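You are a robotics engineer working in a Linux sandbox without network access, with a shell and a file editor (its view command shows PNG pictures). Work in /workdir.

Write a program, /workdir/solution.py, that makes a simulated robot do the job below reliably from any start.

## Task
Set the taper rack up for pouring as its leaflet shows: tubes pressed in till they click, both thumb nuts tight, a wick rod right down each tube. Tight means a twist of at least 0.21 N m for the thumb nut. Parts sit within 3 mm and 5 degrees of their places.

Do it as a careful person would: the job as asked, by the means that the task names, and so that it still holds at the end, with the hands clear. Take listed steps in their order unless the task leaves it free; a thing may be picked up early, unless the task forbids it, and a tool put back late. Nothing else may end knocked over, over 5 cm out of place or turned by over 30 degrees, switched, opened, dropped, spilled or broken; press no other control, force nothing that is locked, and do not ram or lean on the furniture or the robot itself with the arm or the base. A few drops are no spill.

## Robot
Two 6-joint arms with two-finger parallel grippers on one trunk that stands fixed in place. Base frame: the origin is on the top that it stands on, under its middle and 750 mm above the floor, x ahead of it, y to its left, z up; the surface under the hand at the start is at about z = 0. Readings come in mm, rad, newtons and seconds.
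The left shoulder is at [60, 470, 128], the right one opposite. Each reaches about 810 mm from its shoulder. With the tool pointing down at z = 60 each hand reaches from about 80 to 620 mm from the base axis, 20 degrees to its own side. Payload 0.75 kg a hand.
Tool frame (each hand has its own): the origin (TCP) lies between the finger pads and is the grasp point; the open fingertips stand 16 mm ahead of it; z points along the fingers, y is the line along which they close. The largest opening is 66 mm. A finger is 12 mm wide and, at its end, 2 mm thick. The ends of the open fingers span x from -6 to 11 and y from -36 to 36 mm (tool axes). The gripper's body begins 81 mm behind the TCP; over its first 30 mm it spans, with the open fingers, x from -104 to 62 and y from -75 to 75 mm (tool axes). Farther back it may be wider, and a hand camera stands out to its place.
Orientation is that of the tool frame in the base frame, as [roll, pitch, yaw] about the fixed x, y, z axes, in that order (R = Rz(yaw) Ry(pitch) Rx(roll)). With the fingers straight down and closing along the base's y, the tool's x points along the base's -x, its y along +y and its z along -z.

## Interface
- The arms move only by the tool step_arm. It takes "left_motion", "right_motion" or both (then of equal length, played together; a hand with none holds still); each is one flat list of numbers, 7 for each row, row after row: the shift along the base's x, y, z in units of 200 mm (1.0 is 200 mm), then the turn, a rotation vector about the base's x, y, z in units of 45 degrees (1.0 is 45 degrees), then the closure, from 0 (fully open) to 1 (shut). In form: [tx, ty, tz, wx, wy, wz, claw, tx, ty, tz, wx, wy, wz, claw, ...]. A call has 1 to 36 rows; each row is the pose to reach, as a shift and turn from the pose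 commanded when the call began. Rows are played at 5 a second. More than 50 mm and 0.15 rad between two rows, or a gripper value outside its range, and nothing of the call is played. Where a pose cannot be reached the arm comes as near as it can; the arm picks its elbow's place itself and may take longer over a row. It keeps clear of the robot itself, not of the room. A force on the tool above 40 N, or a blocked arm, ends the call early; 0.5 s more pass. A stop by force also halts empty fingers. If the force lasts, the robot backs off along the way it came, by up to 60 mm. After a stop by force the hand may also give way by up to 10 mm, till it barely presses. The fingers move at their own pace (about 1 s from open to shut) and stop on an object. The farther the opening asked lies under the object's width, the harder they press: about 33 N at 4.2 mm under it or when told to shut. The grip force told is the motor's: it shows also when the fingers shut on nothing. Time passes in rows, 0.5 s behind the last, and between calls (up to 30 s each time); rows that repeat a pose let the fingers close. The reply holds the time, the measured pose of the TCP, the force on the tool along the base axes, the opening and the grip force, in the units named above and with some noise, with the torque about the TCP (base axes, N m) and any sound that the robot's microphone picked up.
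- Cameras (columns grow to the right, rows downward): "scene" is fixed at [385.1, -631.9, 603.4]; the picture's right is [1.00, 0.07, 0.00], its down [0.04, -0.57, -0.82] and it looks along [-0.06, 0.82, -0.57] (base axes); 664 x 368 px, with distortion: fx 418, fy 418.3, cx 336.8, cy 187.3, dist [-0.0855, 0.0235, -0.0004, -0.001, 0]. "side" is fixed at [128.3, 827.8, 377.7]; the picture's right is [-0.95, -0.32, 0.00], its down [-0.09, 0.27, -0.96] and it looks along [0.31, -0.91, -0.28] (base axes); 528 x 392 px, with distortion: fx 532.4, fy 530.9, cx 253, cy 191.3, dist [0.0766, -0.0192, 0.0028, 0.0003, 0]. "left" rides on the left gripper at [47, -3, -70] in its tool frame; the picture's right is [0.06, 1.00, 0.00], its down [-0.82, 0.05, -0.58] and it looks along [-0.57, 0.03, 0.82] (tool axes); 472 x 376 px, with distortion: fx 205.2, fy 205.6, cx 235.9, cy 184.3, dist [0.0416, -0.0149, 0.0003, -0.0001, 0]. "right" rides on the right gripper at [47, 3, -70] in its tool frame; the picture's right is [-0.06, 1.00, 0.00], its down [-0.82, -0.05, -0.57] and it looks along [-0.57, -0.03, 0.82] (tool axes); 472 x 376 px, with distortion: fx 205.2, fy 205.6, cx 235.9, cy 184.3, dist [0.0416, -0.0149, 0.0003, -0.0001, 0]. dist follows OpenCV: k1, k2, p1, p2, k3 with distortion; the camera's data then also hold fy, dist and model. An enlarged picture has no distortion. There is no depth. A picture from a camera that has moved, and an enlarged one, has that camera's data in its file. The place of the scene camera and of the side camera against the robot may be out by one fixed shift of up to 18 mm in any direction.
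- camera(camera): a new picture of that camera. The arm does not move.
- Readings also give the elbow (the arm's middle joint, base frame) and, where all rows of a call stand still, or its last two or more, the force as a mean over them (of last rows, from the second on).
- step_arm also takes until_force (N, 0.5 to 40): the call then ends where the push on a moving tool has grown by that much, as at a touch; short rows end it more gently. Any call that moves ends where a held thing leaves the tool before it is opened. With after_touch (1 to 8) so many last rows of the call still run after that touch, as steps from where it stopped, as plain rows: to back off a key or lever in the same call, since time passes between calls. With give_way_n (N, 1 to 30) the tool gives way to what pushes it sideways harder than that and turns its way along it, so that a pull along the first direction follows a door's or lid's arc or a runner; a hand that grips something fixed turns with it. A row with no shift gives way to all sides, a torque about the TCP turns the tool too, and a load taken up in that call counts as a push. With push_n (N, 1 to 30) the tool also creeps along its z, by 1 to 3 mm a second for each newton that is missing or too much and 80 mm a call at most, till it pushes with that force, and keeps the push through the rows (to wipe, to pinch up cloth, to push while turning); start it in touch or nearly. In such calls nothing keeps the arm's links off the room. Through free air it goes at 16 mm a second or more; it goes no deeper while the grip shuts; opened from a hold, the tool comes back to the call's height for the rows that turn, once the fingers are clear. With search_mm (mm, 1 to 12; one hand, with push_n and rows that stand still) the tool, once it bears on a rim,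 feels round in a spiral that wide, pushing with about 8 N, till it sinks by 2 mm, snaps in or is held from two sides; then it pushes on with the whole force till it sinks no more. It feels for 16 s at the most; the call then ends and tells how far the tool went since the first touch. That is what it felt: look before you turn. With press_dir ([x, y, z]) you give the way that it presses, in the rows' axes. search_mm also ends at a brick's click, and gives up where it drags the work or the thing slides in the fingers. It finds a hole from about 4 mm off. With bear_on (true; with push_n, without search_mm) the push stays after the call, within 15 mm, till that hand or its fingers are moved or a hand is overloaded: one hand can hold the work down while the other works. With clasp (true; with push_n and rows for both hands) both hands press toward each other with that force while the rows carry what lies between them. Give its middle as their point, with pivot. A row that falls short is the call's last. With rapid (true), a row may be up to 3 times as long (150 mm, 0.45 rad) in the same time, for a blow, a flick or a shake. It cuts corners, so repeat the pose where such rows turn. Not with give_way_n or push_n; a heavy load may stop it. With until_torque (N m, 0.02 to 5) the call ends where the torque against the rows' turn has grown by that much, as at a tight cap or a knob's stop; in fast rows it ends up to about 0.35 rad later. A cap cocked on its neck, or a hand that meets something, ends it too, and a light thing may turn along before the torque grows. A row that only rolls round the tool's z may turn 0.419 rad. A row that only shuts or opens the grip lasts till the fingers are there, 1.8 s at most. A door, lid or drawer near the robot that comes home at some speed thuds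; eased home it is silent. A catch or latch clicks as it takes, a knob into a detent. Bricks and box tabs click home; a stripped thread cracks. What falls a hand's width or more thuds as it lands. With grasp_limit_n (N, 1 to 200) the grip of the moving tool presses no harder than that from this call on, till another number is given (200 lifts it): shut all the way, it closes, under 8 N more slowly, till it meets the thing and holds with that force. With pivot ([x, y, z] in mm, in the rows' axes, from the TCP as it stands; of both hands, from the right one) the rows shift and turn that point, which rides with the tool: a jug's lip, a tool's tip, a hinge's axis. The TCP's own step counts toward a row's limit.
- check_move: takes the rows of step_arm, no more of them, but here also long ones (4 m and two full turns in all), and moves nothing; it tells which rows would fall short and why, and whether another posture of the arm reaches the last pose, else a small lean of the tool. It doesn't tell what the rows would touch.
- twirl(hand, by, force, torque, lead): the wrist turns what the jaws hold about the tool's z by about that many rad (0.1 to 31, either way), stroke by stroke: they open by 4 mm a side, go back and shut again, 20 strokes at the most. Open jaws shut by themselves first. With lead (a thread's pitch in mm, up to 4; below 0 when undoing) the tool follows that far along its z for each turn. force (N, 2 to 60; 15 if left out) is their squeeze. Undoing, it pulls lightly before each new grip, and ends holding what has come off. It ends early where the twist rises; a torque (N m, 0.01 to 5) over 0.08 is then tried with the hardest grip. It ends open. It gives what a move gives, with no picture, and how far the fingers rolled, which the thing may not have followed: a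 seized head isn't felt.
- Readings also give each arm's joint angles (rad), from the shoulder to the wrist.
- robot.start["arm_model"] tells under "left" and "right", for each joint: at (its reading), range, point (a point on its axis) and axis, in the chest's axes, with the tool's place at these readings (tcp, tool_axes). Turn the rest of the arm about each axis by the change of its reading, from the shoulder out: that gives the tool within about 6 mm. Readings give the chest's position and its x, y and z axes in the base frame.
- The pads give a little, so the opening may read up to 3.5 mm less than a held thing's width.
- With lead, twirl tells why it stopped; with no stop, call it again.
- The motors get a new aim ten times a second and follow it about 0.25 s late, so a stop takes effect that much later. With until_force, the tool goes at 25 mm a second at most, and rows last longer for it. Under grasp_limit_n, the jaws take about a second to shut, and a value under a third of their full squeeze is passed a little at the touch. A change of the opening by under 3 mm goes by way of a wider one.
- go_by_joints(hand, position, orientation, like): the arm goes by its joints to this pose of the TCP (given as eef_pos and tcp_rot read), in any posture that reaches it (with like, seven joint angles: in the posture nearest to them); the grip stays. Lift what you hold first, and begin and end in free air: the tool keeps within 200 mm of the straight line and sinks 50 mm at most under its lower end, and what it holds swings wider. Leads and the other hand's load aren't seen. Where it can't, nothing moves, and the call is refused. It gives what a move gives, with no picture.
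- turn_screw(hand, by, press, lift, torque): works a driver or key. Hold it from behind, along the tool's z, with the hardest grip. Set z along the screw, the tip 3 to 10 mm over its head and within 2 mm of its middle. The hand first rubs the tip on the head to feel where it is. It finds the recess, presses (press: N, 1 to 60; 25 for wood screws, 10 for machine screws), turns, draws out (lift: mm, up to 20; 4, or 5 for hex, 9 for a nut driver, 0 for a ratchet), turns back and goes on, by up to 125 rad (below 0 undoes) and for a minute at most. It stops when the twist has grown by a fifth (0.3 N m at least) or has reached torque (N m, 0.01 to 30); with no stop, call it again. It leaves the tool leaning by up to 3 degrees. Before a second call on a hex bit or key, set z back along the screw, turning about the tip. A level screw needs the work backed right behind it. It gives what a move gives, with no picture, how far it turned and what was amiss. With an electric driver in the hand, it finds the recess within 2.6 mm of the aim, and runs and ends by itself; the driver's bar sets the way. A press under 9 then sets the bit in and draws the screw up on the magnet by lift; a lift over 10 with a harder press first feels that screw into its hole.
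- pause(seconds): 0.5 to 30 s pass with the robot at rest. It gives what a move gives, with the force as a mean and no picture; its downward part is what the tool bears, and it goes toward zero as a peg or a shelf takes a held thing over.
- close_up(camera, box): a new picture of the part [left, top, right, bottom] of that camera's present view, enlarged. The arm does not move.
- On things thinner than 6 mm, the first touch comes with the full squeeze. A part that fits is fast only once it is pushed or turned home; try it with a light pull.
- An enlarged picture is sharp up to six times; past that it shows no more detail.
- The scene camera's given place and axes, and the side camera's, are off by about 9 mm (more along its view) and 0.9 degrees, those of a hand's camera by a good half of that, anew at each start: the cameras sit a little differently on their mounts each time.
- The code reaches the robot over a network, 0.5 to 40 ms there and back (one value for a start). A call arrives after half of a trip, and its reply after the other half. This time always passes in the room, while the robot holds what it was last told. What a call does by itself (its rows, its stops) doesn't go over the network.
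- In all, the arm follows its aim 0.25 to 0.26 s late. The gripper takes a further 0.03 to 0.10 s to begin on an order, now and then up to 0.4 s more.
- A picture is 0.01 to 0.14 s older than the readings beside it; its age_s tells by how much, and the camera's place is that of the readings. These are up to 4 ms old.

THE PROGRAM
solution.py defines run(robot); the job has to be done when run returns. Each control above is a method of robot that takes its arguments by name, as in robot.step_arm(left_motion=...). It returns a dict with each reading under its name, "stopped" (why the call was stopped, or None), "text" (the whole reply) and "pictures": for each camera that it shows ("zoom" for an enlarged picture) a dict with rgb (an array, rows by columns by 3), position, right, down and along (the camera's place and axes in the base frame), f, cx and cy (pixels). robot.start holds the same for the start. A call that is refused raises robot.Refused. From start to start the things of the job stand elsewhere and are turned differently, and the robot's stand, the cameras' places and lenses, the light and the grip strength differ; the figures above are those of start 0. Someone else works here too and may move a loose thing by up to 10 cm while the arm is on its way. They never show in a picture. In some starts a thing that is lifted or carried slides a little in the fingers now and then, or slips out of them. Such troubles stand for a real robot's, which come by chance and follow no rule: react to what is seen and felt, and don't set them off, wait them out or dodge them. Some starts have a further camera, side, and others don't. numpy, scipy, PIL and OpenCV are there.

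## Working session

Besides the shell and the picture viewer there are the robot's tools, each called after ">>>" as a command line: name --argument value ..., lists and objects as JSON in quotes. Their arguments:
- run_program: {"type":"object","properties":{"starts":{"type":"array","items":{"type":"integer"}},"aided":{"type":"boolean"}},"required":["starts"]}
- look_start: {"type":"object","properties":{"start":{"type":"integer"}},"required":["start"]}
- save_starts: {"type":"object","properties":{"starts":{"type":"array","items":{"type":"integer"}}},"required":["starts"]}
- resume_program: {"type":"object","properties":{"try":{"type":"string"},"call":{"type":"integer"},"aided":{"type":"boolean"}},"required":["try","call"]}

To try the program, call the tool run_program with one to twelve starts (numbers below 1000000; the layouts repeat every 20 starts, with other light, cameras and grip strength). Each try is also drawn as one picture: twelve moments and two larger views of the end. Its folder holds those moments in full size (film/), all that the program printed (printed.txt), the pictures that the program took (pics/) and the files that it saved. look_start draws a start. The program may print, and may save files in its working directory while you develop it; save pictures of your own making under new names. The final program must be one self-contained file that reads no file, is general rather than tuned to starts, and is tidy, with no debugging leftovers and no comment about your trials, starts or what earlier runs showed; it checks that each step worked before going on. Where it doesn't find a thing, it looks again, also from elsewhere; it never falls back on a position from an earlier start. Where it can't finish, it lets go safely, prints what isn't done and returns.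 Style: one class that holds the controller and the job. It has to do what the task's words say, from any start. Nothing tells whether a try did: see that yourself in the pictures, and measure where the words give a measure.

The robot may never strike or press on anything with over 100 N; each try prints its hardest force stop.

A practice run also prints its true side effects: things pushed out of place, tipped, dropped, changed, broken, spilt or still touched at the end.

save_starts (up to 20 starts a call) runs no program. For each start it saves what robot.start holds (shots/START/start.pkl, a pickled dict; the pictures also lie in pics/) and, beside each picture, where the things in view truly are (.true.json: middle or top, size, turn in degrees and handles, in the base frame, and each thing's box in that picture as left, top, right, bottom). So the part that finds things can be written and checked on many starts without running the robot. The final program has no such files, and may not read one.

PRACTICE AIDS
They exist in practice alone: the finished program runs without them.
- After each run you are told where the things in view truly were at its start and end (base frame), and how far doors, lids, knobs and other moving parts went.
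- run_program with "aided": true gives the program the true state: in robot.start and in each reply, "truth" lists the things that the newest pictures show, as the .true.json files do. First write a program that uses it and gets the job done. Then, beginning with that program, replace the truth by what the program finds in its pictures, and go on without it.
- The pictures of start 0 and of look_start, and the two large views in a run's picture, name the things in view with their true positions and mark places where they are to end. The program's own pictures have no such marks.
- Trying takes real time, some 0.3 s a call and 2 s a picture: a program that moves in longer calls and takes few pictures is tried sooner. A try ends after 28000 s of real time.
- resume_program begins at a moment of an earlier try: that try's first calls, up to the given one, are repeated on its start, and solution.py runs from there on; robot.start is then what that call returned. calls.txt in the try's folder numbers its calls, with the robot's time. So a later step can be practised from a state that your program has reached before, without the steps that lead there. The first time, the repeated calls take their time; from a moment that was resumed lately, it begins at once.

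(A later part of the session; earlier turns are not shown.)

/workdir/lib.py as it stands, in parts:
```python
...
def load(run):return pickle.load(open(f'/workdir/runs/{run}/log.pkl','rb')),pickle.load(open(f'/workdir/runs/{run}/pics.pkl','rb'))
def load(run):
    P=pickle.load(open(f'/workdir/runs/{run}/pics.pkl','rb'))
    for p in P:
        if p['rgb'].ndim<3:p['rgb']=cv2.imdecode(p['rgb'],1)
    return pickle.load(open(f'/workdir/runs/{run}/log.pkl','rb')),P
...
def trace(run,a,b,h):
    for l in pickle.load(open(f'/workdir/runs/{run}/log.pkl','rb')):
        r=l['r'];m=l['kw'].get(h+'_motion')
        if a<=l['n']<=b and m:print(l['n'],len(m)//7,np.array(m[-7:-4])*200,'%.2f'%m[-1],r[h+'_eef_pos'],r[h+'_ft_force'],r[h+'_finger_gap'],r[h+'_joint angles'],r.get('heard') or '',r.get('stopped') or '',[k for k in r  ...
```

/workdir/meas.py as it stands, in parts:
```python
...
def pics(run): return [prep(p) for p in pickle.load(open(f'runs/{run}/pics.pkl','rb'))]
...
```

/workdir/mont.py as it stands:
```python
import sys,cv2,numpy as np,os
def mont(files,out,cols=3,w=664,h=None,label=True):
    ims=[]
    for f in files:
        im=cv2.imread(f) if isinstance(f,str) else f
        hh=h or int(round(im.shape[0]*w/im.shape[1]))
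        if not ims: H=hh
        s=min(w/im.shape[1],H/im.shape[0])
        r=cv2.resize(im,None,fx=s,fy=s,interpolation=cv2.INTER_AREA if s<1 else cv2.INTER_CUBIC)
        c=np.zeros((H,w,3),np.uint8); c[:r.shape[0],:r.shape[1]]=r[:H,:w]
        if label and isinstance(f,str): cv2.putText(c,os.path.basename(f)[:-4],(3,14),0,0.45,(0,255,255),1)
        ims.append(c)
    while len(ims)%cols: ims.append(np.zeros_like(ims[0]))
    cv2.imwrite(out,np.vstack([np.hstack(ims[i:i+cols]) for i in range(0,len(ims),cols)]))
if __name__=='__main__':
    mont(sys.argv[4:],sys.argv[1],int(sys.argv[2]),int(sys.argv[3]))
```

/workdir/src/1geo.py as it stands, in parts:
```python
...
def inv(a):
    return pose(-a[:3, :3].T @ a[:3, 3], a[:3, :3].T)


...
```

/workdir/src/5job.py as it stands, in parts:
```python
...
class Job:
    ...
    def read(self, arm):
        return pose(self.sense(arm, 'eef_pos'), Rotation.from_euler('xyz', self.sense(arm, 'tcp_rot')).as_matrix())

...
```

>>> run_program --starts '[178,187,188,189,174,175,176,177,179,180]'

```text
start 178: the program ran to its end; ended at 1090 s after 624 calls; force stops 0; side effects: none; picture: runs/045_start178/film.png
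truly, at the start (base frame, mm): rack base middle [342.0, 112.0, 59.0], turned -82.0 degrees; wick rod middle [437.0, -128.0, 71.0], turned 93.0 degrees; wick rod middle [434.0, -72.0, 71.0], turned 93.0 degrees; wick rod middle [379.0, -73.0, 71.0], turned 93.0 degrees; wick rod middle [381.0, -130.0, 71.0], turned 93.0 degrees; pouring trough middle [145.0, -23.0, 10.0], turned 100.0 degrees; mould tube middle [412.0, 333.0, 59.0], turned 90.0 degrees; mould tube middle [412.0, 389.0, 59.0], turned 90.0 degrees; mould tube middle [356.0, 389.0, 59.0], turned 90.0 degrees; mould tube middle [356.0, 333.0, 59.0], turned 90.0 degrees; thumb nut middle [204.0, 221.0, 8.0], turned -168.0 degrees; thumb nut middle [232.0, 32.0, 8.0], turned 103.0 degrees; lantern post middle [420.0, -390.0, 69.0], turned -90.0 degrees; lantern post middle [360.0, -390.0, 69.0], turned -90.0 degrees; lantern post middle [420.0, -330.0, 69.0], turned -90.0 degrees; lantern post middle [360.0, -330.0, 69.0], turned -90.0 degrees
truly, at the end (base frame, mm): rack base middle [320.0, 113.0, 59.0], turned -92.0 degrees; wick rod middle [320.0, 134.0, 75.0], turned 175.0 degrees; wick rod middle [319.0, 93.0, 75.0], turned 17.0 degrees; wick rod middle [322.0, 173.0, 75.0], turned 114.0 degrees; wick rod middle [317.0, 54.0, 75.0], turned 85.0 degrees; pouring trough middle [320.0, 113.0, 108.0], turned 87.0 degrees; mould tube middle [322.0, 173.0, 57.0], turned 42.0 degrees; mould tube middle [320.0, 133.0, 57.0], turned 62.0 degrees; mould tube middle [317.0, 53.0, 57.0], turned 86.0 degrees; mould tube middle [319.0, 93.0, 57.0], turned 49.0 degrees; thumb nut middle [324.0, 228.0, 114.0], turned -162.0 degrees; thumb nut middle [315.0, -1.0, 114.0], turned -36.0 degrees; lantern post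 middle [360.0, -390.0, 69.0], turned -90.0 degrees; lantern post middle [360.0, -330.0, 69.0], turned -90.0 degrees; lantern post middle [420.0, -390.0, 69.0], turned -90.0 degrees; lantern post middle [420.0, -330.0, 69.0], turned -90.0 degrees
ok | wall 1155 clock 1090 | latched | 4 | drops {('nut', 2): (1, 0.73)} | Trying again: the tube does not click in. | twist [0.34] None | forced drop nut [238.  40. 146.] | Trying again: the nut has left the fingers. | twist [0.38] None | jam 4 | w 1.9 | jam 4 | w 5.3 | w 2.1 | Trying again: the rod sticks in its block. | Trying again: the rod block has been moved. | w 2.5 | jam 2 | w 2.5 | jam 5 | w 2.5 | The rack is set up.

start 187: the program ran to its end; ended at 1585 s after 1012 calls; force stops 0; side effects: none; picture: runs/045_start187/film.png
truly, at the start (base frame, mm): rack base middle [418.0, 62.0, 59.0], turned -109.0 degrees; wick rod middle [469.0, -186.0, 71.0], turned 86.0 degrees; wick rod middle [473.0, -130.0, 71.0], turned 86.0 degrees; wick rod middle [419.0, -124.0, 71.0], turned 86.0 degrees; wick rod middle [413.0, -180.0, 71.0], turned 86.0 degrees; pouring trough middle [223.0, 63.0, 10.0], turned -88.0 degrees; mould tube middle [433.0, 304.0, 59.0], turned 127.0 degrees; mould tube middle [399.0, 348.0, 59.0], turned 127.0 degrees; mould tube middle [354.0, 314.0, 59.0], turned 127.0 degrees; mould tube middle [388.0, 270.0, 59.0], turned 127.0 degrees; thumb nut middle [138.0, 166.0, 8.0], turned -159.0 degrees; thumb nut middle [295.0, -62.0, 8.0], turned 121.0 degrees; lantern base middle [380.0, -610.0, 14.0], turned -90.0 degrees; lantern candle middle [260.0, -700.0, 28.0], turned 90.0 degrees; lantern pane middle [404.0, -810.0, 56.0], turned -90.0 degrees; lantern post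 middle [410.0, -440.0, 69.0], turned -90.0 degrees
truly, at the end (base frame, mm): rack base middle [418.0, 62.0, 59.0], turned -109.0 degrees; wick rod middle [438.0, 118.0, 75.0], turned 1.0 degrees; wick rod middle [410.0, 43.0, 75.0], turned 10.0 degrees; wick rod middle [424.0, 80.0, 75.0], turned -168.0 degrees; wick rod middle [498.0, -324.0, 89.0], turned -173.0 degrees; pouring trough middle [418.0, 61.0, 108.0], turned -109.0 degrees; mould tube middle [437.0, 118.0, 57.0], turned 64.0 degrees; mould tube middle [411.0, 43.0, 57.0], turned 65.0 degrees; mould tube middle [398.0, 5.0, 57.0], turned 100.0 degrees; mould tube middle [424.0, 80.0, 57.0], turned 62.0 degrees; thumb nut middle [456.0, 170.0, 114.0], turned -110.0 degrees; thumb nut middle [379.0, -47.0, 114.0], turned -49.0 degrees; lantern post middle [410.0, -381.0, 69.0], turned -90.0 degrees; lantern post middle [410.0, -441.0, 69.0], turned -90.0 degrees; lantern roof middle [295.0, -420.0, 32.0], turned -85.0 degrees; lantern post middle [470.0, -381.0, 69.0], turned -90.0 degrees
TimeoutError() | wall 1554 clock 1585 | latched | 4 | drops {('nut', 1): (2, 0.75)} | forced drop nut [391. 131. 191.] | Trying again: the nut has left the fingers. | twist [0.34] None | twist [0.34] None | jam 5 | w 5.3 | w 2.2 | Trying again: the rod sticks in its block. | Trying again: the rod block has been moved. | w 2.2 | jam 3 | w 5.4 | w 2.1 | Trying again: the rod sticks in its block. | Trying again: the rod block has been moved. | w 2.2 | jam 5 | w 5.4 | w 2.2 | Trying again: the rod sticks in its block. | Trying again: the rod block has been moved. | w 2.5 | jam 5 | w 4.5 | w 2.0 | Trying again: the rod sticks in its block. | Trying again: the rod block is not to be seen. | Trying again: the rod block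 is not to be seen. | Trying again: the rod block is not to be seen. | Trying again: the rod block is not to be seen. | Trying again: the rod block is not to be seen. | Trying again: the rod block is not to be seen. | Traceback (most recent call last): | TimeoutError

start 188: the program ran to its end; ended at 861 s after 528 calls; force stops 0; side effects: none; picture: runs/045_start188/film.png
truly, at the start (base frame, mm): rack base middle [384.0, 80.0, 59.0], turned -93.0 degrees; wick rod middle [463.0, -214.0, 71.0], turned 99.0 degrees; wick rod middle [455.0, -158.0, 71.0], turned 99.0 degrees; wick rod middle [401.0, -165.0, 71.0], turned 99.0 degrees; wick rod middle [407.0, -220.0, 71.0], turned 99.0 degrees; pouring trough middle [224.0, 75.0, 10.0], turned -130.0 degrees; mould tube middle [431.0, 294.0, 59.0], turned 73.0 degrees; mould tube middle [447.0, 347.0, 59.0], turned 73.0 degrees; mould tube middle [394.0, 364.0, 59.0], turned 73.0 degrees; mould tube middle [377.0, 311.0, 59.0], turned 73.0 degrees; thumb nut middle [214.0, 266.0, 8.0], turned 80.0 degrees; thumb nut middle [301.0, -182.0, 8.0], turned 162.0 degrees; tube block middle [412.0, 329.0, 11.0], turned -107.0 degrees; rod block middle [432.0, -189.0, 20.0], turned -81.0 degrees; taper rack leaflet middle [642.0, 24.0, 133.0], turned -91.0 degrees; lantern post middle [410.0, -380.0, 69.0], turned -90.0 degrees
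truly, at the end (base frame, mm): rack base middle [384.0, 81.0, 59.0], turned -93.0 degrees; wick rod middle [385.0, 100.0, 75.0], turned 12.0 degrees; wick rod middle [387.0, 141.0, 75.0], turned 64.0 degrees; wick rod middle [380.0, 21.0, 75.0], turned -2.0 degrees; wick rod middle [383.0, 60.0, 75.0], turned -162.0 degrees; pouring trough middle [384.0, 81.0, 108.0], turned -93.0 degrees; mould tube middle [387.0, 141.0, 57.0], turned 33.0 degrees; mould tube middle [385.0, 101.0, 57.0], turned 62.0 degrees; mould tube middle [380.0, 21.0, 57.0], turned 64.0 degrees; mould tube middle [383.0, 61.0, 57.0], turned 41.0 degrees; thumb nut middle [390.0, 195.0, 114.0], turned 105.0 degrees; thumb nut middle [377.0, -34.0, 114.0], turned -51.0 degrees; lantern post middle [410.0, -380.0, 69.0], turned -90.0 degrees; lantern post middle [410.0, -440.0, 69.0], turned -90.0 degrees; lantern roof middle [295.0, -420.0, 32.0], turned -85.0 degrees; lantern post middle [470.0, -380.0, 69.0], turned -90.0 degrees
ok | wall 964 clock 861 | latched | 4 | drops {('nut', 2): (1, 0.7)} | twist [0.38] None | Trying again: the nut has left the fingers. | twist [0.38] None | jam 5 | w 5.4 | w 2.1 | Trying again: the rod sticks in its block. | Trying again: the rod block has been moved. | w 2.2 | jam 5 | w 2.4 | jam 2 | w 5.4 | w 2.3 | Trying again: the rod sticks in its block. | Trying again: the rod block has been moved. | w 2.7 | jam 3 | w 2.3 | The rack is set up.

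start 189: the program ran to its end; ended at 814 s after 499 calls; force stops 0; side effects: none; picture: runs/045_start189/film.png
truly, at the start (base frame, mm): rack base middle [316.0, 46.0, 59.0], turned 23.0 degrees; wick rod middle [420.0, -139.0, 71.0], turned 121.0 degrees; wick rod middle [392.0, -91.0, 71.0], turned 121.0 degrees; wick rod middle [344.0, -117.0, 71.0], turned 121.0 degrees; wick rod middle [371.0, -166.0, 71.0], turned 121.0 degrees; pouring trough middle [125.0, 207.0, 10.0], turned 170.0 degrees; mould tube middle [430.0, 360.0, 59.0], turned 119.0 degrees; mould tube middle [402.0, 408.0, 59.0], turned 119.0 degrees; mould tube middle [353.0, 381.0, 59.0], turned 119.0 degrees; mould tube middle [381.0, 332.0, 59.0], turned 119.0 degrees; thumb nut middle [166.0, 325.0, 8.0], turned 113.0 degrees; thumb nut middle [138.0, 63.0, 8.0], turned 30.0 degrees; tube block middle [391.0, 370.0, 11.0], turned -61.0 degrees; rod block middle [382.0, -128.0, 20.0], turned -59.0 degrees; taper rack leaflet middle [581.0, 40.0, 133.0], turned -93.0 degrees; lantern post middle [360.0, -330.0, 69.0], turned -90.0 degrees
truly, at the end (base frame, mm): rack base middle [316.0, 45.0, 59.0], turned 23.0 degrees; wick rod middle [298.0, 38.0, 75.0], turned 139.0 degrees; wick rod middle [261.0, 23.0, 75.0], turned 156.0 degrees; wick rod middle [335.0, 53.0, 75.0], turned 125.0 degrees; wick rod middle [371.0, 69.0, 75.0], turned 145.0 degrees; pouring trough middle [315.0, 46.0, 108.0], turned -157.0 degrees; mould tube middle [261.0, 22.0, 57.0], turned 136.0 degrees; mould tube middle [298.0, 38.0, 57.0], turned 129.0 degrees; mould tube middle [371.0, 69.0, 57.0], turned 75.0 degrees; mould tube middle [334.0, 53.0, 57.0], turned 138.0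 degrees; thumb nut middle [422.0, 90.0, 114.0], turned -62.0 degrees; thumb nut middle [210.0, 1.0, 114.0], turned 14.0 degrees; lantern post middle [360.0, -390.0, 69.0], turned -90.0 degrees; lantern post middle [360.0, -330.0, 69.0], turned -90.0 degrees; lantern post middle [420.0, -390.0, 69.0], turned -90.0 degrees; lantern post middle [420.0, -330.0, 69.0], turned -90.0 degrees
ok | wall 957 clock 814 | latched | 4 | drops {} | twist [0.34] None | twist [0.34] None | jam 5 | w 2.2 | jam 4 | w 2.2 | jam 3 | w 2.0 | jam 2 | w 1.8 | The rack is set up.

start 174: the program ran to its end; ended at 970 s after 589 calls; force stops 0; side effects: none; picture: runs/045_start174/film.png
truly, at the start (base frame, mm): rack base middle [385.0, 69.0, 59.0], turned -85.0 degrees; wick rod middle [399.0, -220.0, 71.0], turned 85.0 degrees; wick rod middle [405.0, -164.0, 71.0], turned 85.0 degrees; wick rod middle [350.0, -157.0, 71.0], turned 85.0 degrees; wick rod middle [344.0, -213.0, 71.0], turned 85.0 degrees; pouring trough middle [196.0, 51.0, 10.0], turned -142.0 degrees; mould tube middle [415.0, 290.0, 59.0], turned 95.0 degrees; mould tube middle [411.0, 345.0, 59.0], turned 95.0 degrees; mould tube middle [355.0, 341.0, 59.0], turned 95.0 degrees; mould tube middle [360.0, 285.0, 59.0], turned 95.0 degrees; thumb nut middle [294.0, 189.0, 8.0], turned -8.0 degrees; thumb nut middle [248.0, -108.0, 8.0], turned 11.0 degrees; rod block middle [375.0, -189.0, 20.0], turned -95.0 degrees; tube block middle [385.0, 315.0, 11.0], turned -85.0 degrees; taper rack leaflet middle [633.0, 89.0, 133.0], turned -92.0 degrees; lantern post middle [410.0, -380.0, 69.0], turned -90.0 degrees
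truly, at the end (base frame, mm): rack base middle [370.0, 65.0, 59.0], turned -92.0 degrees; wick rod middle [371.0, 85.0, 75.0], turned -87.0 degrees; wick rod middle [372.0, 125.0, 75.0], turned -38.0 degrees; wick rod middle [370.0, 45.0, 75.0], turned -57.0 degrees; wick rod middle [369.0, 4.0, 75.0], turned 78.0 degrees; pouring trough middle [370.0, 65.0, 108.0], turned -92.0 degrees; mould tube middle [371.0, 85.0, 57.0], turned 50.0 degrees; mould tube middle [370.0, 45.0, 57.0], turned 71.0 degrees; mould tube middle [372.0, 125.0, 57.0], turned 111.0 degrees; mould tube middle [368.0, 5.0, 57.0], turned 82.0 degrees; thumb nut middle [374.0, 180.0, 114.0], turned -69.0 degrees; thumb nut middle [367.0, -50.0, 114.0], turned 149.0 degrees; lantern post middle [410.0, -380.0, 69.0], turned -90.0 degrees; lantern post middle [410.0, -440.0, 69.0], turned -90.0 degrees; lantern roof middle [295.0, -420.0, 32.0], turned -85.0 degrees; lantern post middle [470.0, -380.0, 69.0], turned -90.0 degrees
ok | wall 1031 clock 970 | latched | 4 | drops {('nut', 2): (2, 0.3)} | forced drop nut [285. 101. 185.] | Trying again: the nut has left the fingers. | twist [0.38] None | twist [0.38] None | jam 4 | w 5.5 | w 1.8 | Trying again: the rod sticks in its block. | Trying again: the rod block has been moved. | w 2.1 | jam 5 | w 2.0 | jam 2 | w 2.3 | jam 5 | w 2.3 | The rack is set up.

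start 175: the program ran to its end; ended at 1204 s after 761 calls; force stops 0; side effects: none; picture: runs/045_start175/film.png
truly, at the start (base frame, mm): rack base middle [403.0, 176.0, 59.0], turned 105.0 degrees; wick rod middle [417.0, -82.0, 71.0], turned 105.0 degrees; wick rod middle [403.0, -28.0, 71.0], turned 105.0 degrees; wick rod middle [350.0, -40.0, 71.0], turned 105.0 degrees; wick rod middle [363.0, -95.0, 71.0], turned 105.0 degrees; pouring trough middle [152.0, 239.0, 10.0], turned -93.0 degrees; mould tube middle [475.0, 374.0, 59.0], turned 77.0 degrees; mould tube middle [487.0, 428.0, 59.0], turned 77.0 degrees; mould tube middle [433.0, 440.0, 59.0], turned 77.0 degrees; mould tube middle [421.0, 386.0, 59.0], turned 77.0 degrees; thumb nut middle [246.0, 422.0, 8.0], turned 129.0 degrees; thumb nut middle [227.0, 10.0, 8.0], turned -153.0 degrees; lantern post middle [410.0, -340.0, 69.0], turned -90.0 degrees; lantern base middle [380.0, -510.0, 14.0], turned -90.0 degrees; lantern post middle [470.0, -340.0, 69.0], turned -90.0 degrees; lantern post middle [410.0, -280.0, 69.0], turned -90.0 degrees
truly, at the end (base frame, mm): rack base middle [393.0, 177.0, 59.0], turned 101.0 degrees; wick rod middle [404.0, 118.0, 75.0], turned 88.0 degrees; wick rod middle [390.0, 196.0, 75.0], turned 142.0 degrees; wick rod middle [382.0, 236.0, 75.0], turned 114.0 degrees; wick rod middle [397.0, 157.0, 75.0], turned 131.0 degrees; pouring trough middle [393.0, 176.0, 108.0], turned -79.0 degrees; mould tube middle [382.0, 236.0, 57.0], turned 35.0 degrees; mould tube middle [390.0, 196.0, 57.0], turned -7.0 degrees; mould tube middle [405.0, 118.0, 57.0], turned 60.0 degrees; mould tube middle [397.0, 157.0, 57.0], turned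 24.0 degrees; thumb nut middle [372.0, 290.0, 114.0], turned 72.0 degrees; thumb nut middle [415.0, 64.0, 114.0], turned -121.0 degrees; lantern post middle [410.0, -340.0, 69.0], turned -90.0 degrees; lantern roof middle [295.0, -320.0, 32.0], turned -85.0 degrees; lantern post middle [410.0, -280.0, 69.0], turned -90.0 degrees; lantern post middle [470.0, -340.0, 69.0], turned -90.0 degrees
ok | wall 1239 clock 1204 | latched | 4 | drops {('tube', 1): (1, 0.41)} | forced drop tube [442. 446. 180.] | Trying again: the tube has left the fingers. | twist [0.24] None | twist [0.26] None | jam 3 | w 1.8 | jam 5 | w 1.8 | jam 3 | w 1.9 | jam 2 | w 1.9 | The rack is set up.

start 176: the program ran to its end; ended at 877 s after 532 calls; force stops 0; side effects: none; picture: runs/045_start176/film.png
truly, at the start (base frame, mm): rack base middle [353.0, 159.0, 59.0], turned -74.0 degrees; wick rod middle [485.0, -101.0, 71.0], turned 79.0 degrees; wick rod middle [496.0, -47.0, 71.0], turned 79.0 degrees; wick rod middle [442.0, -35.0, 71.0], turned 79.0 degrees; wick rod middle [430.0, -90.0, 71.0], turned 79.0 degrees; pouring trough middle [136.0, 171.0, 10.0], turned -120.0 degrees; mould tube middle [399.0, 404.0, 59.0], turned 101.0 degrees; mould tube middle [388.0, 459.0, 59.0], turned 101.0 degrees; mould tube middle [333.0, 449.0, 59.0], turned 101.0 degrees; mould tube middle [344.0, 394.0, 59.0], turned 101.0 degrees; thumb nut middle [213.0, 386.0, 8.0], turned -39.0 degrees; thumb nut middle [313.0, -56.0, 8.0], turned 13.0 degrees; lantern post middle [410.0, -340.0, 69.0], turned -90.0 degrees; lantern base middle [380.0, -510.0, 14.0], turned -90.0 degrees; lantern post middle [470.0, -340.0, 69.0], turned -90.0 degrees; lantern post middle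 [410.0, -280.0, 69.0], turned -90.0 degrees
truly, at the end (base frame, mm): rack base middle [352.0, 159.0, 59.0], turned -75.0 degrees; wick rod middle [358.0, 139.0, 75.0], turned 102.0 degrees; wick rod middle [368.0, 101.0, 75.0], turned 124.0 degrees; wick rod middle [337.0, 217.0, 75.0], turned 136.0 degrees; wick rod middle [347.0, 178.0, 75.0], turned 86.0 degrees; pouring trough middle [352.0, 159.0, 108.0], turned -75.0 degrees; mould tube middle [347.0, 178.0, 57.0], turned 86.0 degrees; mould tube middle [337.0, 216.0, 57.0], turned 52.0 degrees; mould tube middle [368.0, 101.0, 57.0], turned 87.0 degrees; mould tube middle [358.0, 139.0, 57.0], turned 65.0 degrees; thumb nut middle [322.0, 270.0, 114.0], turned -57.0 degrees; thumb nut middle [383.0, 48.0, 114.0], turned -70.0 degrees; lantern post middle [410.0, -340.0, 69.0], turned -90.0 degrees; lantern post middle [410.0, -280.0, 69.0], turned -90.0 degrees; lantern roof middle [295.0, -320.0, 32.0], turned -85.0 degrees; tube block middle [365.0, 427.0, 11.0], turned -80.0 degrees
ok | wall 970 clock 877 | latched | 4 | drops {('nut', 2): (2, 0.17)} | twist [0.38] None | Trying again: the nut has left the fingers. | Trying again: a nut is out of reach. | twist [0.34] None | jam 3 | w 2.0 | jam 2 | w 2.0 | Trying again: the rod has left the fingers. | jam 3 | w 2.1 | jam 2 | w 2.4 | The rack is set up.

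start 177: the program ran to its end; ended at 803 s after 495 calls; force stops 0; side effects: none; picture: runs/045_start177/film.png
truly, at the start (base frame, mm): rack base middle [393.0, 67.0, 59.0], turned -109.0 degrees; wick rod middle [420.0, -193.0, 71.0], turned 102.0 degrees; wick rod middle [409.0, -138.0, 71.0], turned 102.0 degrees; wick rod middle [355.0, -148.0, 71.0], turned 102.0 degrees; wick rod middle [365.0, -203.0, 71.0], turned 102.0 degrees; pouring trough middle [269.0, 81.0, 10.0], turned -88.0 degrees; mould tube middle [313.0, 276.0, 59.0], turned 64.0 degrees; mould tube middle [338.0, 326.0, 59.0], turned 64.0 degrees; mould tube middle [287.0, 351.0, 59.0], turned 64.0 degrees; mould tube middle [263.0, 301.0, 59.0], turned 64.0 degrees; thumb nut middle [152.0, 143.0, 8.0], turned -48.0 degrees; thumb nut middle [131.0, -63.0, 8.0], turned -75.0 degrees; rod block middle [388.0, -170.0, 20.0], turned -78.0 degrees; tube block middle [300.0, 314.0, 11.0], turned -116.0 degrees; taper rack leaflet middle [623.0, -38.0, 133.0], turned -95.0 degrees; lantern post middle [410.0, -380.0, 69.0], turned -90.0 degrees
truly, at the end (base frame, mm): rack base middle [393.0, 67.0, 59.0], turned -109.0 degrees; wick rod middle [387.0, 48.0, 75.0], turned 98.0 degrees; wick rod middle [373.0, 10.0, 75.0], turned 120.0 degrees; wick rod middle [399.0, 85.0, 75.0], turned 119.0 degrees; wick rod middle [412.0, 124.0, 75.0], turned 174.0 degrees; pouring trough middle [392.0, 67.0, 108.0], turned -109.0 degrees; mould tube middle [399.0, 86.0, 57.0], turned 43.0 degrees; mould tube middle [412.0, 124.0, 57.0], turned 7.0 degrees; mould tube middle [374.0, 10.0, 57.0], turned 65.0 degrees; mould tube middle [386.0, 48.0, 57.0], turned 28.0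 degrees; thumb nut middle [429.0, 176.0, 114.0], turned -75.0 degrees; thumb nut middle [356.0, -42.0, 114.0], turned 80.0 degrees; lantern post middle [410.0, -380.0, 69.0], turned -90.0 degrees; lantern post middle [410.0, -440.0, 69.0], turned -90.0 degrees; lantern roof middle [295.0, -420.0, 32.0], turned -85.0 degrees; lantern post middle [470.0, -380.0, 69.0], turned -90.0 degrees
ok | wall 962 clock 803 | latched | 4 | drops {} | Trying again: the nut is not between the fingers. | twist [0.34] None | twist [0.38] None | jam 2 | w 1.9 | jam 3 | w 2.6 | jam 2 | w 2.3 | jam 3 | w 4.9 | w 2.1 | Trying again: the rod sticks in its block. | Trying again: the rod block has been moved. | w 2.1 | The rack is set up.

start 179: the program ran to its end; ended at 984 s after 648 calls; force stops 0; side effects: none; picture: runs/045_start179/film.png
truly, at the start (base frame, mm): rack base middle [411.0, 54.0, 59.0], turned -92.0 degrees; wick rod middle [357.0, -222.0, 71.0], turned 92.0 degrees; wick rod middle [355.0, -166.0, 71.0], turned 92.0 degrees; wick rod middle [300.0, -166.0, 71.0], turned 92.0 degrees; wick rod middle [301.0, -223.0, 71.0], turned 92.0 degrees; pouring trough middle [240.0, 88.0, 10.0], turned 59.0 degrees; mould tube middle [423.0, 283.0, 59.0], turned 88.0 degrees; mould tube middle [424.0, 339.0, 59.0], turned 88.0 degrees; mould tube middle [368.0, 340.0, 59.0], turned 88.0 degrees; mould tube middle [367.0, 284.0, 59.0], turned 88.0 degrees; thumb nut middle [239.0, 280.0, 8.0], turned 77.0 degrees; thumb nut middle [94.0, 16.0, 8.0], turned -119.0 degrees; tube block middle [395.0, 312.0, 11.0], turned -92.0 degrees; rod block middle [329.0, -194.0, 20.0], turned -88.0 degrees; taper rack leaflet middle [599.0, 37.0, 133.0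], turned -89.0 degrees; lantern post middle [410.0, -380.0, 69.0], turned -90.0 degrees
truly, at the end (base frame, mm): rack base middle [411.0, 54.0, 59.0], turned -92.0 degrees; wick rod middle [413.0, 114.0, 75.0], turned 12.0 degrees; wick rod middle [412.0, 74.0, 75.0], turned -13.0 degrees; wick rod middle [409.0, -7.0, 75.0], turned 86.0 degrees; wick rod middle [411.0, 33.0, 75.0], turned 117.0 degrees; pouring trough middle [411.0, 53.0, 108.0], turned 88.0 degrees; mould tube middle [414.0, 114.0, 57.0], turned 48.0 degrees; mould tube middle [412.0, 74.0, 57.0], turned 85.0 degrees; mould tube middle [409.0, -6.0, 57.0], turned 57.0 degrees; mould tube middle [410.0, 34.0, 57.0], turned 58.0 degrees; thumb nut middle [416.0, 168.0, 114.0], turned 43.0 degrees; thumb nut middle [406.0, -61.0, 114.0], turned 61.0 degrees; lantern post middle [410.0, -380.0, 69.0], turned -90.0 degrees; lantern post middle [410.0, -440.0, 69.0], turned -90.0 degrees; lantern roof middle [295.0, -420.0, 32.0], turned -85.0 degrees; lantern post middle [470.0, -380.0, 69.0], turned -90.0 degrees
ok | wall 1133 clock 984 | latched | 4 | drops {} | Trying again: the tube has left the fingers. | twist [0.3] None | twist [0.26] None | jam 5 | w 5.2 | w 1.7 | Trying again: the rod sticks in its block. | Trying again: the rod block has been moved. | w 2.0 | jam 4 | w 4.7 | w 1.7 | Trying again: the rod sticks in its block. | w 1.6 | jam 5 | w 2.3 | jam 3 | w 2.4 | The rack is set up.

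start 180: the program ran to its end; ended at 1168 s after 823 calls; force stops 0; side effects: none; picture: runs/045_start180/film.png
truly, at the start (base frame, mm): rack base middle [428.0, 67.0, 59.0], turned -95.0 degrees; wick rod middle [450.0, -219.0, 71.0], turned 111.0 degrees; wick rod middle [430.0, -167.0, 71.0], turned 111.0 degrees; wick rod middle [379.0, -185.0, 71.0], turned 111.0 degrees; wick rod middle [398.0, -238.0, 71.0], turned 111.0 degrees; pouring trough middle [145.0, 189.0, 10.0], turned 70.0 degrees; mould tube middle [478.0, 301.0, 59.0], turned 106.0 degrees; mould tube middle [463.0, 355.0, 59.0], turned 106.0 degrees; mould tube middle [409.0, 340.0, 59.0], turned 106.0 degrees; mould tube middle [424.0, 286.0, 59.0], turned 106.0 degrees; thumb nut middle [318.0, 288.0, 8.0], turned 50.0 degrees; thumb nut middle [286.0, 17.0, 8.0], turned 78.0 degrees; tube block middle [444.0, 321.0, 11.0], turned -74.0 degrees; rod block middle [415.0, -202.0, 20.0], turned -69.0 degrees; taper rack leaflet middle [630.0, 198.0, 133.0], turned -87.0 degrees; lantern post middle [410.0, -380.0, 69.0], turned -90.0 degrees
truly, at the end (base frame, mm): rack base middle [405.0, 89.0, 59.0], turned -107.0 degrees; wick rod middle [450.0, -219.0, 71.0], turned 111.0 degrees; wick rod middle [430.0, -167.0, 71.0], turned 111.0 degrees; wick rod middle [379.0, -185.0, 71.0], turned 111.0 degrees; wick rod middle [398.0, -238.0, 71.0], turned 111.0 degrees; pouring trough middle [405.0, 89.0, 108.0], turned 72.0 degrees; mould tube middle [422.0, 147.0, 57.0], turned 46.0 degrees; mould tube middle [411.0, 108.0, 57.0], turned 46.0 degrees; mould tube middle [387.0, 32.0, 57.0], turned 73.0 degrees; mould tube middle [399.0, 70.0, 57.0],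 turned 58.0 degrees; thumb nut middle [439.0, 199.0, 114.0], turned -134.0 degrees; thumb nut middle [370.0, -21.0, 114.0], turned -104.0 degrees; lantern post middle [410.0, -380.0, 69.0], turned -90.0 degrees; lantern post middle [410.0, -440.0, 69.0], turned -90.0 degrees; lantern roof middle [295.0, -420.0, 32.0], turned -85.0 degrees; lantern post middle [470.0, -380.0, 69.0], turned -90.0 degrees
ok | wall 1228 clock 1168 | latched | 4 | drops {('nut', 2): (2, 0.62)} | twist [0.24] None | forced drop nut [250.  19. 180.] | Trying again: the nut has left the fingers. | Trying again: the hand met something in its way. | Trying again: the hand met something in its way. | Trying again: the hand met something in its way. | Trying again: the hand met something in its way. | Trying again: the hand met something in its way. | Trying again: the hand met something in its way. | Trying again: the hand met something in its way. | Trying again: the hand met something in its way. | Trying again: the hand met something in its way. | Trying again: the hand met something in its way. | Trying again: the hand met something in its way. | Trying again: the hand met something in its way. | Trying again: the hand met something in its way. | Giving up: the hand met something in its way. | Not done: 1 nuts to tighten, 4 rods to put in.
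```

```bash
cd /workdir && export OMP_NUM_THREADS=1 OPENBLAS_NUM_THREADS=1; for r in 178 187 188 174 177 179; do grep "locate.*rod block True" runs/045_start$r/out.txt | sed 's/.*True \(....\) \(\[[^]]*\]\).*/\2/' | tr -s ' ' | tr '\n' ' ' | cut -c1-400; echo; done; grep -v "TRUE\|scan" runs/045_start180/out.txt | cut -c1-170 | grep -m2 -B14 "met something in"; python3 - <<'EOF' | cut -c1-200
import re
from lib import *
T=open('runs/045_start180/out.txt').read()
for n in [int(x) for x in re.findall(r'met something in its way.\n#(\d+)',T)[:2]]:
    for h in ('right','left'):trace('045_start180',n-8,n,h)
    print()
EOF
```

```text
[ 410.49 -103.09 3.31] [ 411.44 -102.59 2.85] [ 410.26 -101.02 4.87] [ 394.47 -165.6 59.17] [ 395.16 -164.95 59.14] [ 395.31 -164.74 59.14] [ 395.07 -165.02 60.05] [ 395.17 -165.24 59.56] 

[ 453.77 -157.51 84.71] [ 451.83 -154.95 85.69] [ 427.83 -215.35 53.3 ] [ 427.7 -215.22 53.29] [ 428.04 -215.27 53.37] [ 427.77 -215.75 53.59] [ 449.1 -288.47 69.03] [ 449.04 -288.35 69.06] [ 449.13 -288.34 69.02] [ 447.1 -291.65 69.02] [ 458.24 -309.11 0.18] [ 458.35 -309.02 0.26] [ 458.08 -308.93 0.24] [ 457.79 -308.93 0.28] [ 480.33 -305.59 74.88] [ 66.68 403.01 98.3 ] [ 481.74 -303.64 75.41] [

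[ 440.28 -193.27 6.68] [ 439.49 -190.01 8.37] [ 405.44 -255.97 28.01] [ 405.79 -255.14 28.11] [ 405.82 -255.51 28.11] [ 406.36 -255.98 28.47] [ 406.05 -255.86 28.88] [ 428.75 -299.17 12. ] [ 428.52 -299.19 12.03] [ 428.31 -298.96 12.02] [ 428.94 -298.88 12.02] 

[ 378.16 -184.37 86.31] [ 381.6 -187.5 84.89] [ 339.58 -247.37 27.41] [ 339.7 -247.33 27.36] [ 339.68 -247.44 27.35] [ 339.64 -247.57 27.23] [ 338.25 -247.62 28.52] [ 338.01 -247.91 28.59] 

[ 390.89 -167.59 10.95] [ 391.44 -166.44 12.22] [ 392.35 -166.21 12.57] [ 392.13 -165.82 12.69] [ 393.71 -167.01 11.11] [ 449.46 -139.74 37.15] [ 449.76 -139.18 37.08] [ 449.07 -139.5 37.15] 

[ 329.04 -191.83 3.81] [ 331.49 -192.28 2.65] [ 318.14 -255.5 67.96] [ 318.2 -255.43 68.04] [ 318.31 -255.04 68.03] [ 318.47 -254.86 67.91] [ 317.37 -263.32 73.89] [ 317.46 -263.45 73.86] [ 317.76 -263.95 73.67] [ 318.52 -263.93 73.27] 

#438 t712   over stud [-0.7  -0.67  8.81] gap 26.8 grip 10.3
#442 t719   over stud [-0.28 -0.36  7.7 ] gap 27.4 grip 10.6
#443 t722    stroke 5.6 roll 159 [] F [0.5 2.4 0.3] M [ 0.1  -0.02  0.01] gap 27.4
#443 t722   over stud [-0.04 -0.6   7.6 ] gap 27.4 grip 10.8
#447 t729   over stud [ 0.16 -0.21  6.69] gap 27.3 grip 10.0
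#448 t732    step_arm STOP stopped in row 14 (right hand): the torque grew by the amount asked HEARD None
#448 t732    stroke 5.6 roll 105 [] F [-0.4  2.1  0. ] M [ 0.05 -0.02 -0.07] gap 25.4
#448 t732   over stud [4.04 6.41 5.95] gap 25.4 grip 6.3
#450 t736   lift 45 [ 0.82 -0.74  0.06 -0.52 -1.04 51.65] gap 42.5 grip 0.0 F [-4.5 -6.  -3.5]
#454 t739 locate right rack True 0.75 [400.32  88.35  72.11] moved [ 0.21  0.15 -0.04 -0.27  0.88  0.32]
#456 t739   spot 0.74 [-0.33  1.18  0.   -0.45 -0.34 -2.43]
seat nut -115 [-0.5 -0.3 -2.4]
#456 t739   true_up [-0.25 -0.28 -1.44]
#458 t743    step_arm STOP stopped in row 2 (right hand): until_force HEARD None
Trying again: the hand met something in its way.
#461 t747 ===== set_nut
#465 t749 locate right rack True 0.74 [400.54  88.5   72.15] moved [ 0.23  0.16  0.06 -0.52  0.74  0.16]
#467 t749   spot 0.73 [-0.31  1.42  0.   -0.54 -0.34 -1.96]
seat nut -115 [-0.5 -0.3 -2. ]
#467 t749   true_up [-0.29 -0.28 -0.97]
#469 t753    step_arm STOP stopped in row 2 (right hand): until_force HEARD None
Trying again: the hand met something in its way.
457 7 [  2.25  14.37 -61.89] 0.30 [371.0, -19.8, 142.4] [-5.4, -5.9, -1.8] 46.1 [0.965, 0.766, 0.0, 0.674, 0.003, 1.707, 1.295]   []
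458 4 [-2.19  0.36 -1.82] 0.30 [370.4, -19.5, 138.1] [-4.3, -5.6, -1.9] 46.1 [0.965, 0.754, 0.0, 0.712, 0.005, 1.676, 1.297]  stopped in row 2 (right hand): the force on the tool changed by as much as
459 8 [  0.52  -0.83 -31.95] 0.30 [375.0, -20.5, 120.7] [-2.8, -4.7, 10.5] 45.2 [0.96, 0.756, 0.0, 0.766, 0.002, 1.62, 1.3]   []
460 1 [-0.52  0.83 31.95] 0.30 [372.5, -21.3, 134.2] [-2.1, -3.4, -1.5] 45.9 [0.962, 0.761, 0.0, 0.71, 0.002, 1.679, 1.299]   []
461 3 [-1.62 -2.31 58.92] 0.30 [371.4, -20.6, 186.6] [2.3, 3.0, -0.9] 45.9 [0.963, 0.668, 0.0, 0.707, 0.003, 1.669, 1.297]   []

468 7 [ -0.29  11.84 -59.37] 0.30 [368.9, -18.6, 142.4] [-4.1, -6.7, -1.9] 46.3 [0.969, 0.771, 0.0, 0.663, 0.005, 1.717, 1.304]   []
469 4 [-2.09 -0.36 -1.35] 0.30 [368.7, -18.6, 141.1] [-4.7, -6.0, -2.3] 46.3 [0.97, 0.761, 0.0, 0.688, 0.003, 1.698, 1.302]  stopped in row 2 (right hand): the force on the tool changed by as much as 
470 8 [ -0.25  -0.84 -34.41] 0.30 [371.4, -19.3, 120.7] [0.6, 1.1, 14.7] 45.3 [0.963, 0.749, 0.0, 0.78, 0.005, 1.613, 1.304]   []
471 1 [ 0.25  0.84 34.41] 0.30 [370.1, -19.8, 140.7] [-4.6, -5.2, -2.0] 46.2 [0.967, 0.761, 0.0, 0.688, 0.003, 1.698, 1.306]   []
472 3 [-1.59 -2.29 52.53] 0.30 [369.8, -19.4, 181.3] [4.7, 6.7, 2.4] 46.2 [0.967, 0.674, 0.0, 0.714, 0.003, 1.662, 1.307]   []
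```

```bash
cd /workdir && export OMP_NUM_THREADS=1 OPENBLAS_NUM_THREADS=1; python3 - <<'EOF' | cut -c1-150
import re
from lib import *
trace('045_start180',446,448,'right')
P=pickle.load(open('runs/045_start180/pics.pkl','rb'))
for p in P:
    if p['n'] in (455,466):print(p['n'],(p['camera']@inv(p['mount']))[:3,3]-p['r']['right_eef_pos'])
trace('045_start180',478,520,'right')
L=pickle.load(open('runs/045_start180/log.pkl','rb'));print([l['r']['stopped'] for l in L if l['n']==458][0][60:])
# how often is the last approach stopped in other runs, and what follows
for run in sorted(glob.glob('runs/04[15]_*')):
    if '180' in run:continue
    L=pickle.load(open(run+'/log.pkl','rb'));o=[]
    for i,l in enumerate(L):
        for h in ('left','right'):
            m=l['kw'].get(h+'_motion')
            if m and l['kw'].get('until_force')==10 and abs(m[-1]-(1-46/66))<1e-3 and 110<l['r'][h+'_eef_pos'][2]:
                k=i+1
                while len(L[k+1]['kw'].get(h+'_motion',[]))==56:k+=1
                o.append('%s%.0f/%.0f/%.0f'%('S' if l['r']['stopped'] else '',l['r'][h+'_eef_pos'][2]-L[k]['r'][h+'_eef_pos'][2],L[i+1]['r'][h+'_eef_pos'][2]-L[k]['r'][h+'_eef_pos'][2],L[i+1]['r'][h+'_ft_force'][2]))
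    print(run[5:],*o[:14])
EOF
```

```text
446 1 [ 0.    0.   -2.18] 0.36 [368.8, -18.4, 127.0] [2.5, 4.5, 2.1] 42.6 [0.97, 0.752, 0.0, 0.749, 0.003, 1.644, -2.789]   []
447 2 [0. 0. 0.] 1.00 [368.5, -18.3, 126.8] [2.2, 4.6, 2.4] 27.3 [0.97, 0.752, 0.0, 0.75, 0.003, 1.642, -2.791]   []
448 14 [0. 0. 0.] 1.00 [363.3, -12.7, 126.1] [-0.4, 2.1, 0.0] 25.4 [0.983, 0.752, 0.0, 0.754, 0.007, 1.63, 1.836]  stopped in row 14 (right hand): the
455 [-3.18 -3.2   1.28]
466 [-3.06 -3.07  1.21]
479 7 [  0.37  12.57 -58.66] 0.30 [368.7, -18.8, 143.2] [-3.5, -7.0, -2.7] 46.1 [0.969, 0.77, 0.0, 0.665, 0.005, 1.717, 1.3]   []
480 4 [-1.25 -0.47 -2.45] 0.30 [368.6, -18.3, 140.1] [-5.2, -6.3, -1.9] 46.1 [0.97, 0.754, 0.0, 0.703, 0.005, 1.684, 1.302]  stopped in row 2 (right h
481 8 [  1.95  -2.49 -33.7 ] 0.30 [365.3, -15.3, 120.6] [-2.3, -1.1, 13.6] 45.3 [0.974, 0.752, 0.0, 0.771, 0.014, 1.62, 1.293]   []
482 1 [-1.95  2.49 33.7 ] 0.30 [367.2, -17.4, 138.1] [-1.6, -2.4, -0.5] 45.8 [0.972, 0.763, 0.0, 0.695, 0.005, 1.691, 1.304]   []
483 3 [-1.57 -2.28 55.18] 0.30 [367.6, -17.0, 183.9] [2.9, 5.3, 0.8] 45.8 [0.972, 0.674, 0.0, 0.705, 0.005, 1.665, 1.302]   []
484 3 [  0.75 -12.68  17.21] 0.00 [369.2, -29.5, 202.1] [4.0, 6.3, 1.6] 66.2 [0.953, 0.541, 0.0, 0.883, 0.014, 1.536, 1.29]   []
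490 7 [ -0.11  13.01 -58.81] 0.30 [369.4, -18.6, 142.9] [-4.8, -7.1, -1.9] 46.0 [0.969, 0.773, 0.0, 0.66, 0.005, 1.717, 1.304]   []
491 4 [-2.48 -0.22 -2.26] 0.30 [369.6, -18.8, 140.8] [-4.8, -6.7, -2.3] 46.0 [0.969, 0.764, 0.0, 0.681, 0.003, 1.702, 1.3]  stopped in row 2 (right ha
492 8 [  1.56  -2.32 -34.54] 0.30 [365.8, -15.6, 120.6] [-1.8, -0.4, 14.2] 45.2 [0.974, 0.745, 0.0, 0.785, 0.01, 1.607, 1.304]   []
493 1 [-1.56  2.32 34.54] 0.30 [367.8, -18.1, 140.3] [-3.4, -5.6, -1.5] 45.9 [0.97, 0.759, 0.0, 0.693, 0.007, 1.693, 1.304]   []
494 3 [-1.58 -2.28 53.01] 0.30 [368.4, -17.7, 181.5] [2.8, 4.2, -0.6] 45.9 [0.97, 0.672, 0.0, 0.717, 0.003, 1.656, 1.304]   []
495 3 [  0.04 -11.95  19.63] 0.00 [369.6, -29.0, 202.0] [4.3, 6.7, 2.8] 65.9 [0.953, 0.545, 0.0, 0.876, 0.016, 1.541, 1.286]   []
501 7 [ -0.64  12.54 -58.84] 0.30 [369.4, -18.1, 142.4] [-5.0, -7.3, -2.4] 46.1 [0.969, 0.773, 0.0, 0.661, 0.003, 1.714, 1.3]   []
502 4 [-2.25 -0.99 -1.7 ] 0.30 [368.0, -19.1, 128.5] [5.2, 7.7, 1.0] 46.1 [0.969, 0.73, 0.0, 0.789, 0.007, 1.613, 1.3]   []
503 8 [  0.85  -0.61 -22.16] 0.30 [367.4, -19.0, 122.5] [0.4, -0.2, 1.8] 46.1 [0.97, 0.735, 0.0, 0.796, 0.007, 1.607, 1.304]   []
504 8 [0.99 0.16 2.94] 0.30 [369.5, -19.5, 125.6] [0.4, 0.6, 2.0] 46.1 [0.963, 0.733, 0.0, 0.789, 0.016, 1.609, 1.295]   []
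505 8 [-0.89  0.53 -0.12] 0.30 [368.5, -18.8, 122.1] [2.4, 3.0, 0.7] 46.1 [0.97, 0.745, 0.0, 0.778, 0.003, 1.618, 1.304]   []
506 8 [-0.06 -0.02  2.01] 0.30 [368.3, -19.0, 128.9] [0.5, 0.6, 1.7] 46.1 [0.969, 0.726, 0.0, 0.792, 0.009, 1.609, 1.3]   []
507 8 [ 0.04  0.08 -1.55] 0.30 [367.9, -18.6, 127.1] [0.2, 0.6, 1.5] 46.1 [0.969, 0.73, 0.0, 0.792, 0.009, 1.607, 1.3]   []
508 2 [0. 0. 0.] 1.00 [368.5, -18.4, 124.2] [-1.4, -2.0, 0.9] 26.4 [0.969, 0.733, 0.0, 0.794, 0.007, 1.604, 1.3]   []
509 4 [0. 0. 0.] 1.00 [363.0, -15.8, 124.1] [-3.5, -1.8, 0.3] 26.2 [0.979, 0.735, 0.0, 0.792, 0.01, 1.609, 1.391]  stopped in row 2 (right hand): the 
510 2 [0. 0. 0.] 0.36 [367.1, -17.6, 123.0] [0.4, 1.2, -0.2] 42.3 [0.97, 0.733, 0.0, 0.798, 0.01, 1.602, 1.374]   []
511 8 [ 0.01  0.03 48.67] 0.36 [367.3, -16.9, 176.6] [-4.6, -6.0, -3.2] 42.3 [0.972, 0.787, 0.0, 0.517, 0.009, 1.82, 1.374]   []
512 4 [  1.42 -17.04  39.35] 0.00 [370.7, -31.4, 204.6] [4.6, 6.5, 1.9] 66.1 [0.949, 0.527, 0.0, 0.899, 0.014, 1.524, 1.292]   []
518 7 [  0.85  13.83 -61.82] 0.30 [371.4, -20.2, 142.4] [-4.4, -5.7, -1.7] 46.0 [0.963, 0.768, 0.0, 0.67, 0.003, 1.71, 1.3]   []
519 4 [-2.43  0.86 -1.73] 0.30 [371.3, -18.9, 139.6] [-3.0, -5.9, -1.3] 46.0 [0.963, 0.754, 0.0, 0.705, 0.007, 1.677, 1.297]  stopped in row 3 (right 
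520 8 [  2.08  -2.93 -33.41] 0.30 [369.2, -16.6, 120.7] [-2.9, -2.1, 12.8] 45.1 [0.969, 0.754, 0.0, 0.77, 0.009, 1.616, 1.295]   []
 by as much as was asked; the commanded pose now lies on the row's line, as far along as the tool got
041_start121 -1/-1/-0 -3/2/2 -1/0/1 -1/0/2 -1/-2/2 -8/0/15 5/-4/1 5/-2/1 0/-2/2 2/-2/1 4/-3/-0 0/-4/1
041_start124 0/1/2 -1/-7/0
041_start140 -1/1/2 4/-5/2
041_start141 -4/-0/2 3/0/1
041_start142 -1/1/2 4/-3/1
041_start143 -0/-3/-0 -2/-0/1 -0/1/3 1/-3/2 0/-1/1
041_start145 -2/1/1 -1/1/0 1/-2/-0 2/-1/1
041_start146 -0/0/1 -0/0/1 2/-1/1
041_start147 -0/1/1 3/0/2 -1/0/2 -3/-1/-0 -1/0/1 0/-2/2
041_start148 1/2/1 -1/0/0 1/0/1 -3/-0/1 -2/-0/1 -2/-3/2 -2/-1/1 2/-2/1 3/-3/-0 1/-2/1 1/-2/1 2/-1/2 3/-2/2 2/-4/-2
041_start149 -4/-0/1 0/0/1 4/-2/2
041_start150 -0/1/2 -2/0/1 0/-0/3
045_start174 0/-2/2 2/-3/2
045_start175 0/0/2 -2/-1/1 1/-1/1 -5/0/1 -0/-1/2 -0/2/1 3/2/1 -1/0/2 1/-2/1 4/-1/0 3/-0/2 0/-2/2 -2/-8/1 0/-2/2
045_start176 0/2/3 1/-2/2 3/1/2
045_start177 -0/0/1 -2/-0/-0 -1/0/1 3/-2/2
045_start178 -0/0/1 -1/-1/2 -0/-3/2
045_start179 -4/0/2 1/-2/1 -2/-0/1 -2/-0/2 2/-4/-1 4/0/1 0/-3/0 -0/-3/2 3/0/0 0/-2/2
045_start187 0/-5/1 1/0/2 1/-1/2 3/-0/1
045_start188 -3/0/1 1/-2/2
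045_start189 4/0/1 -1/-2/1 2/0/3 5/0/0 4/0/1
```

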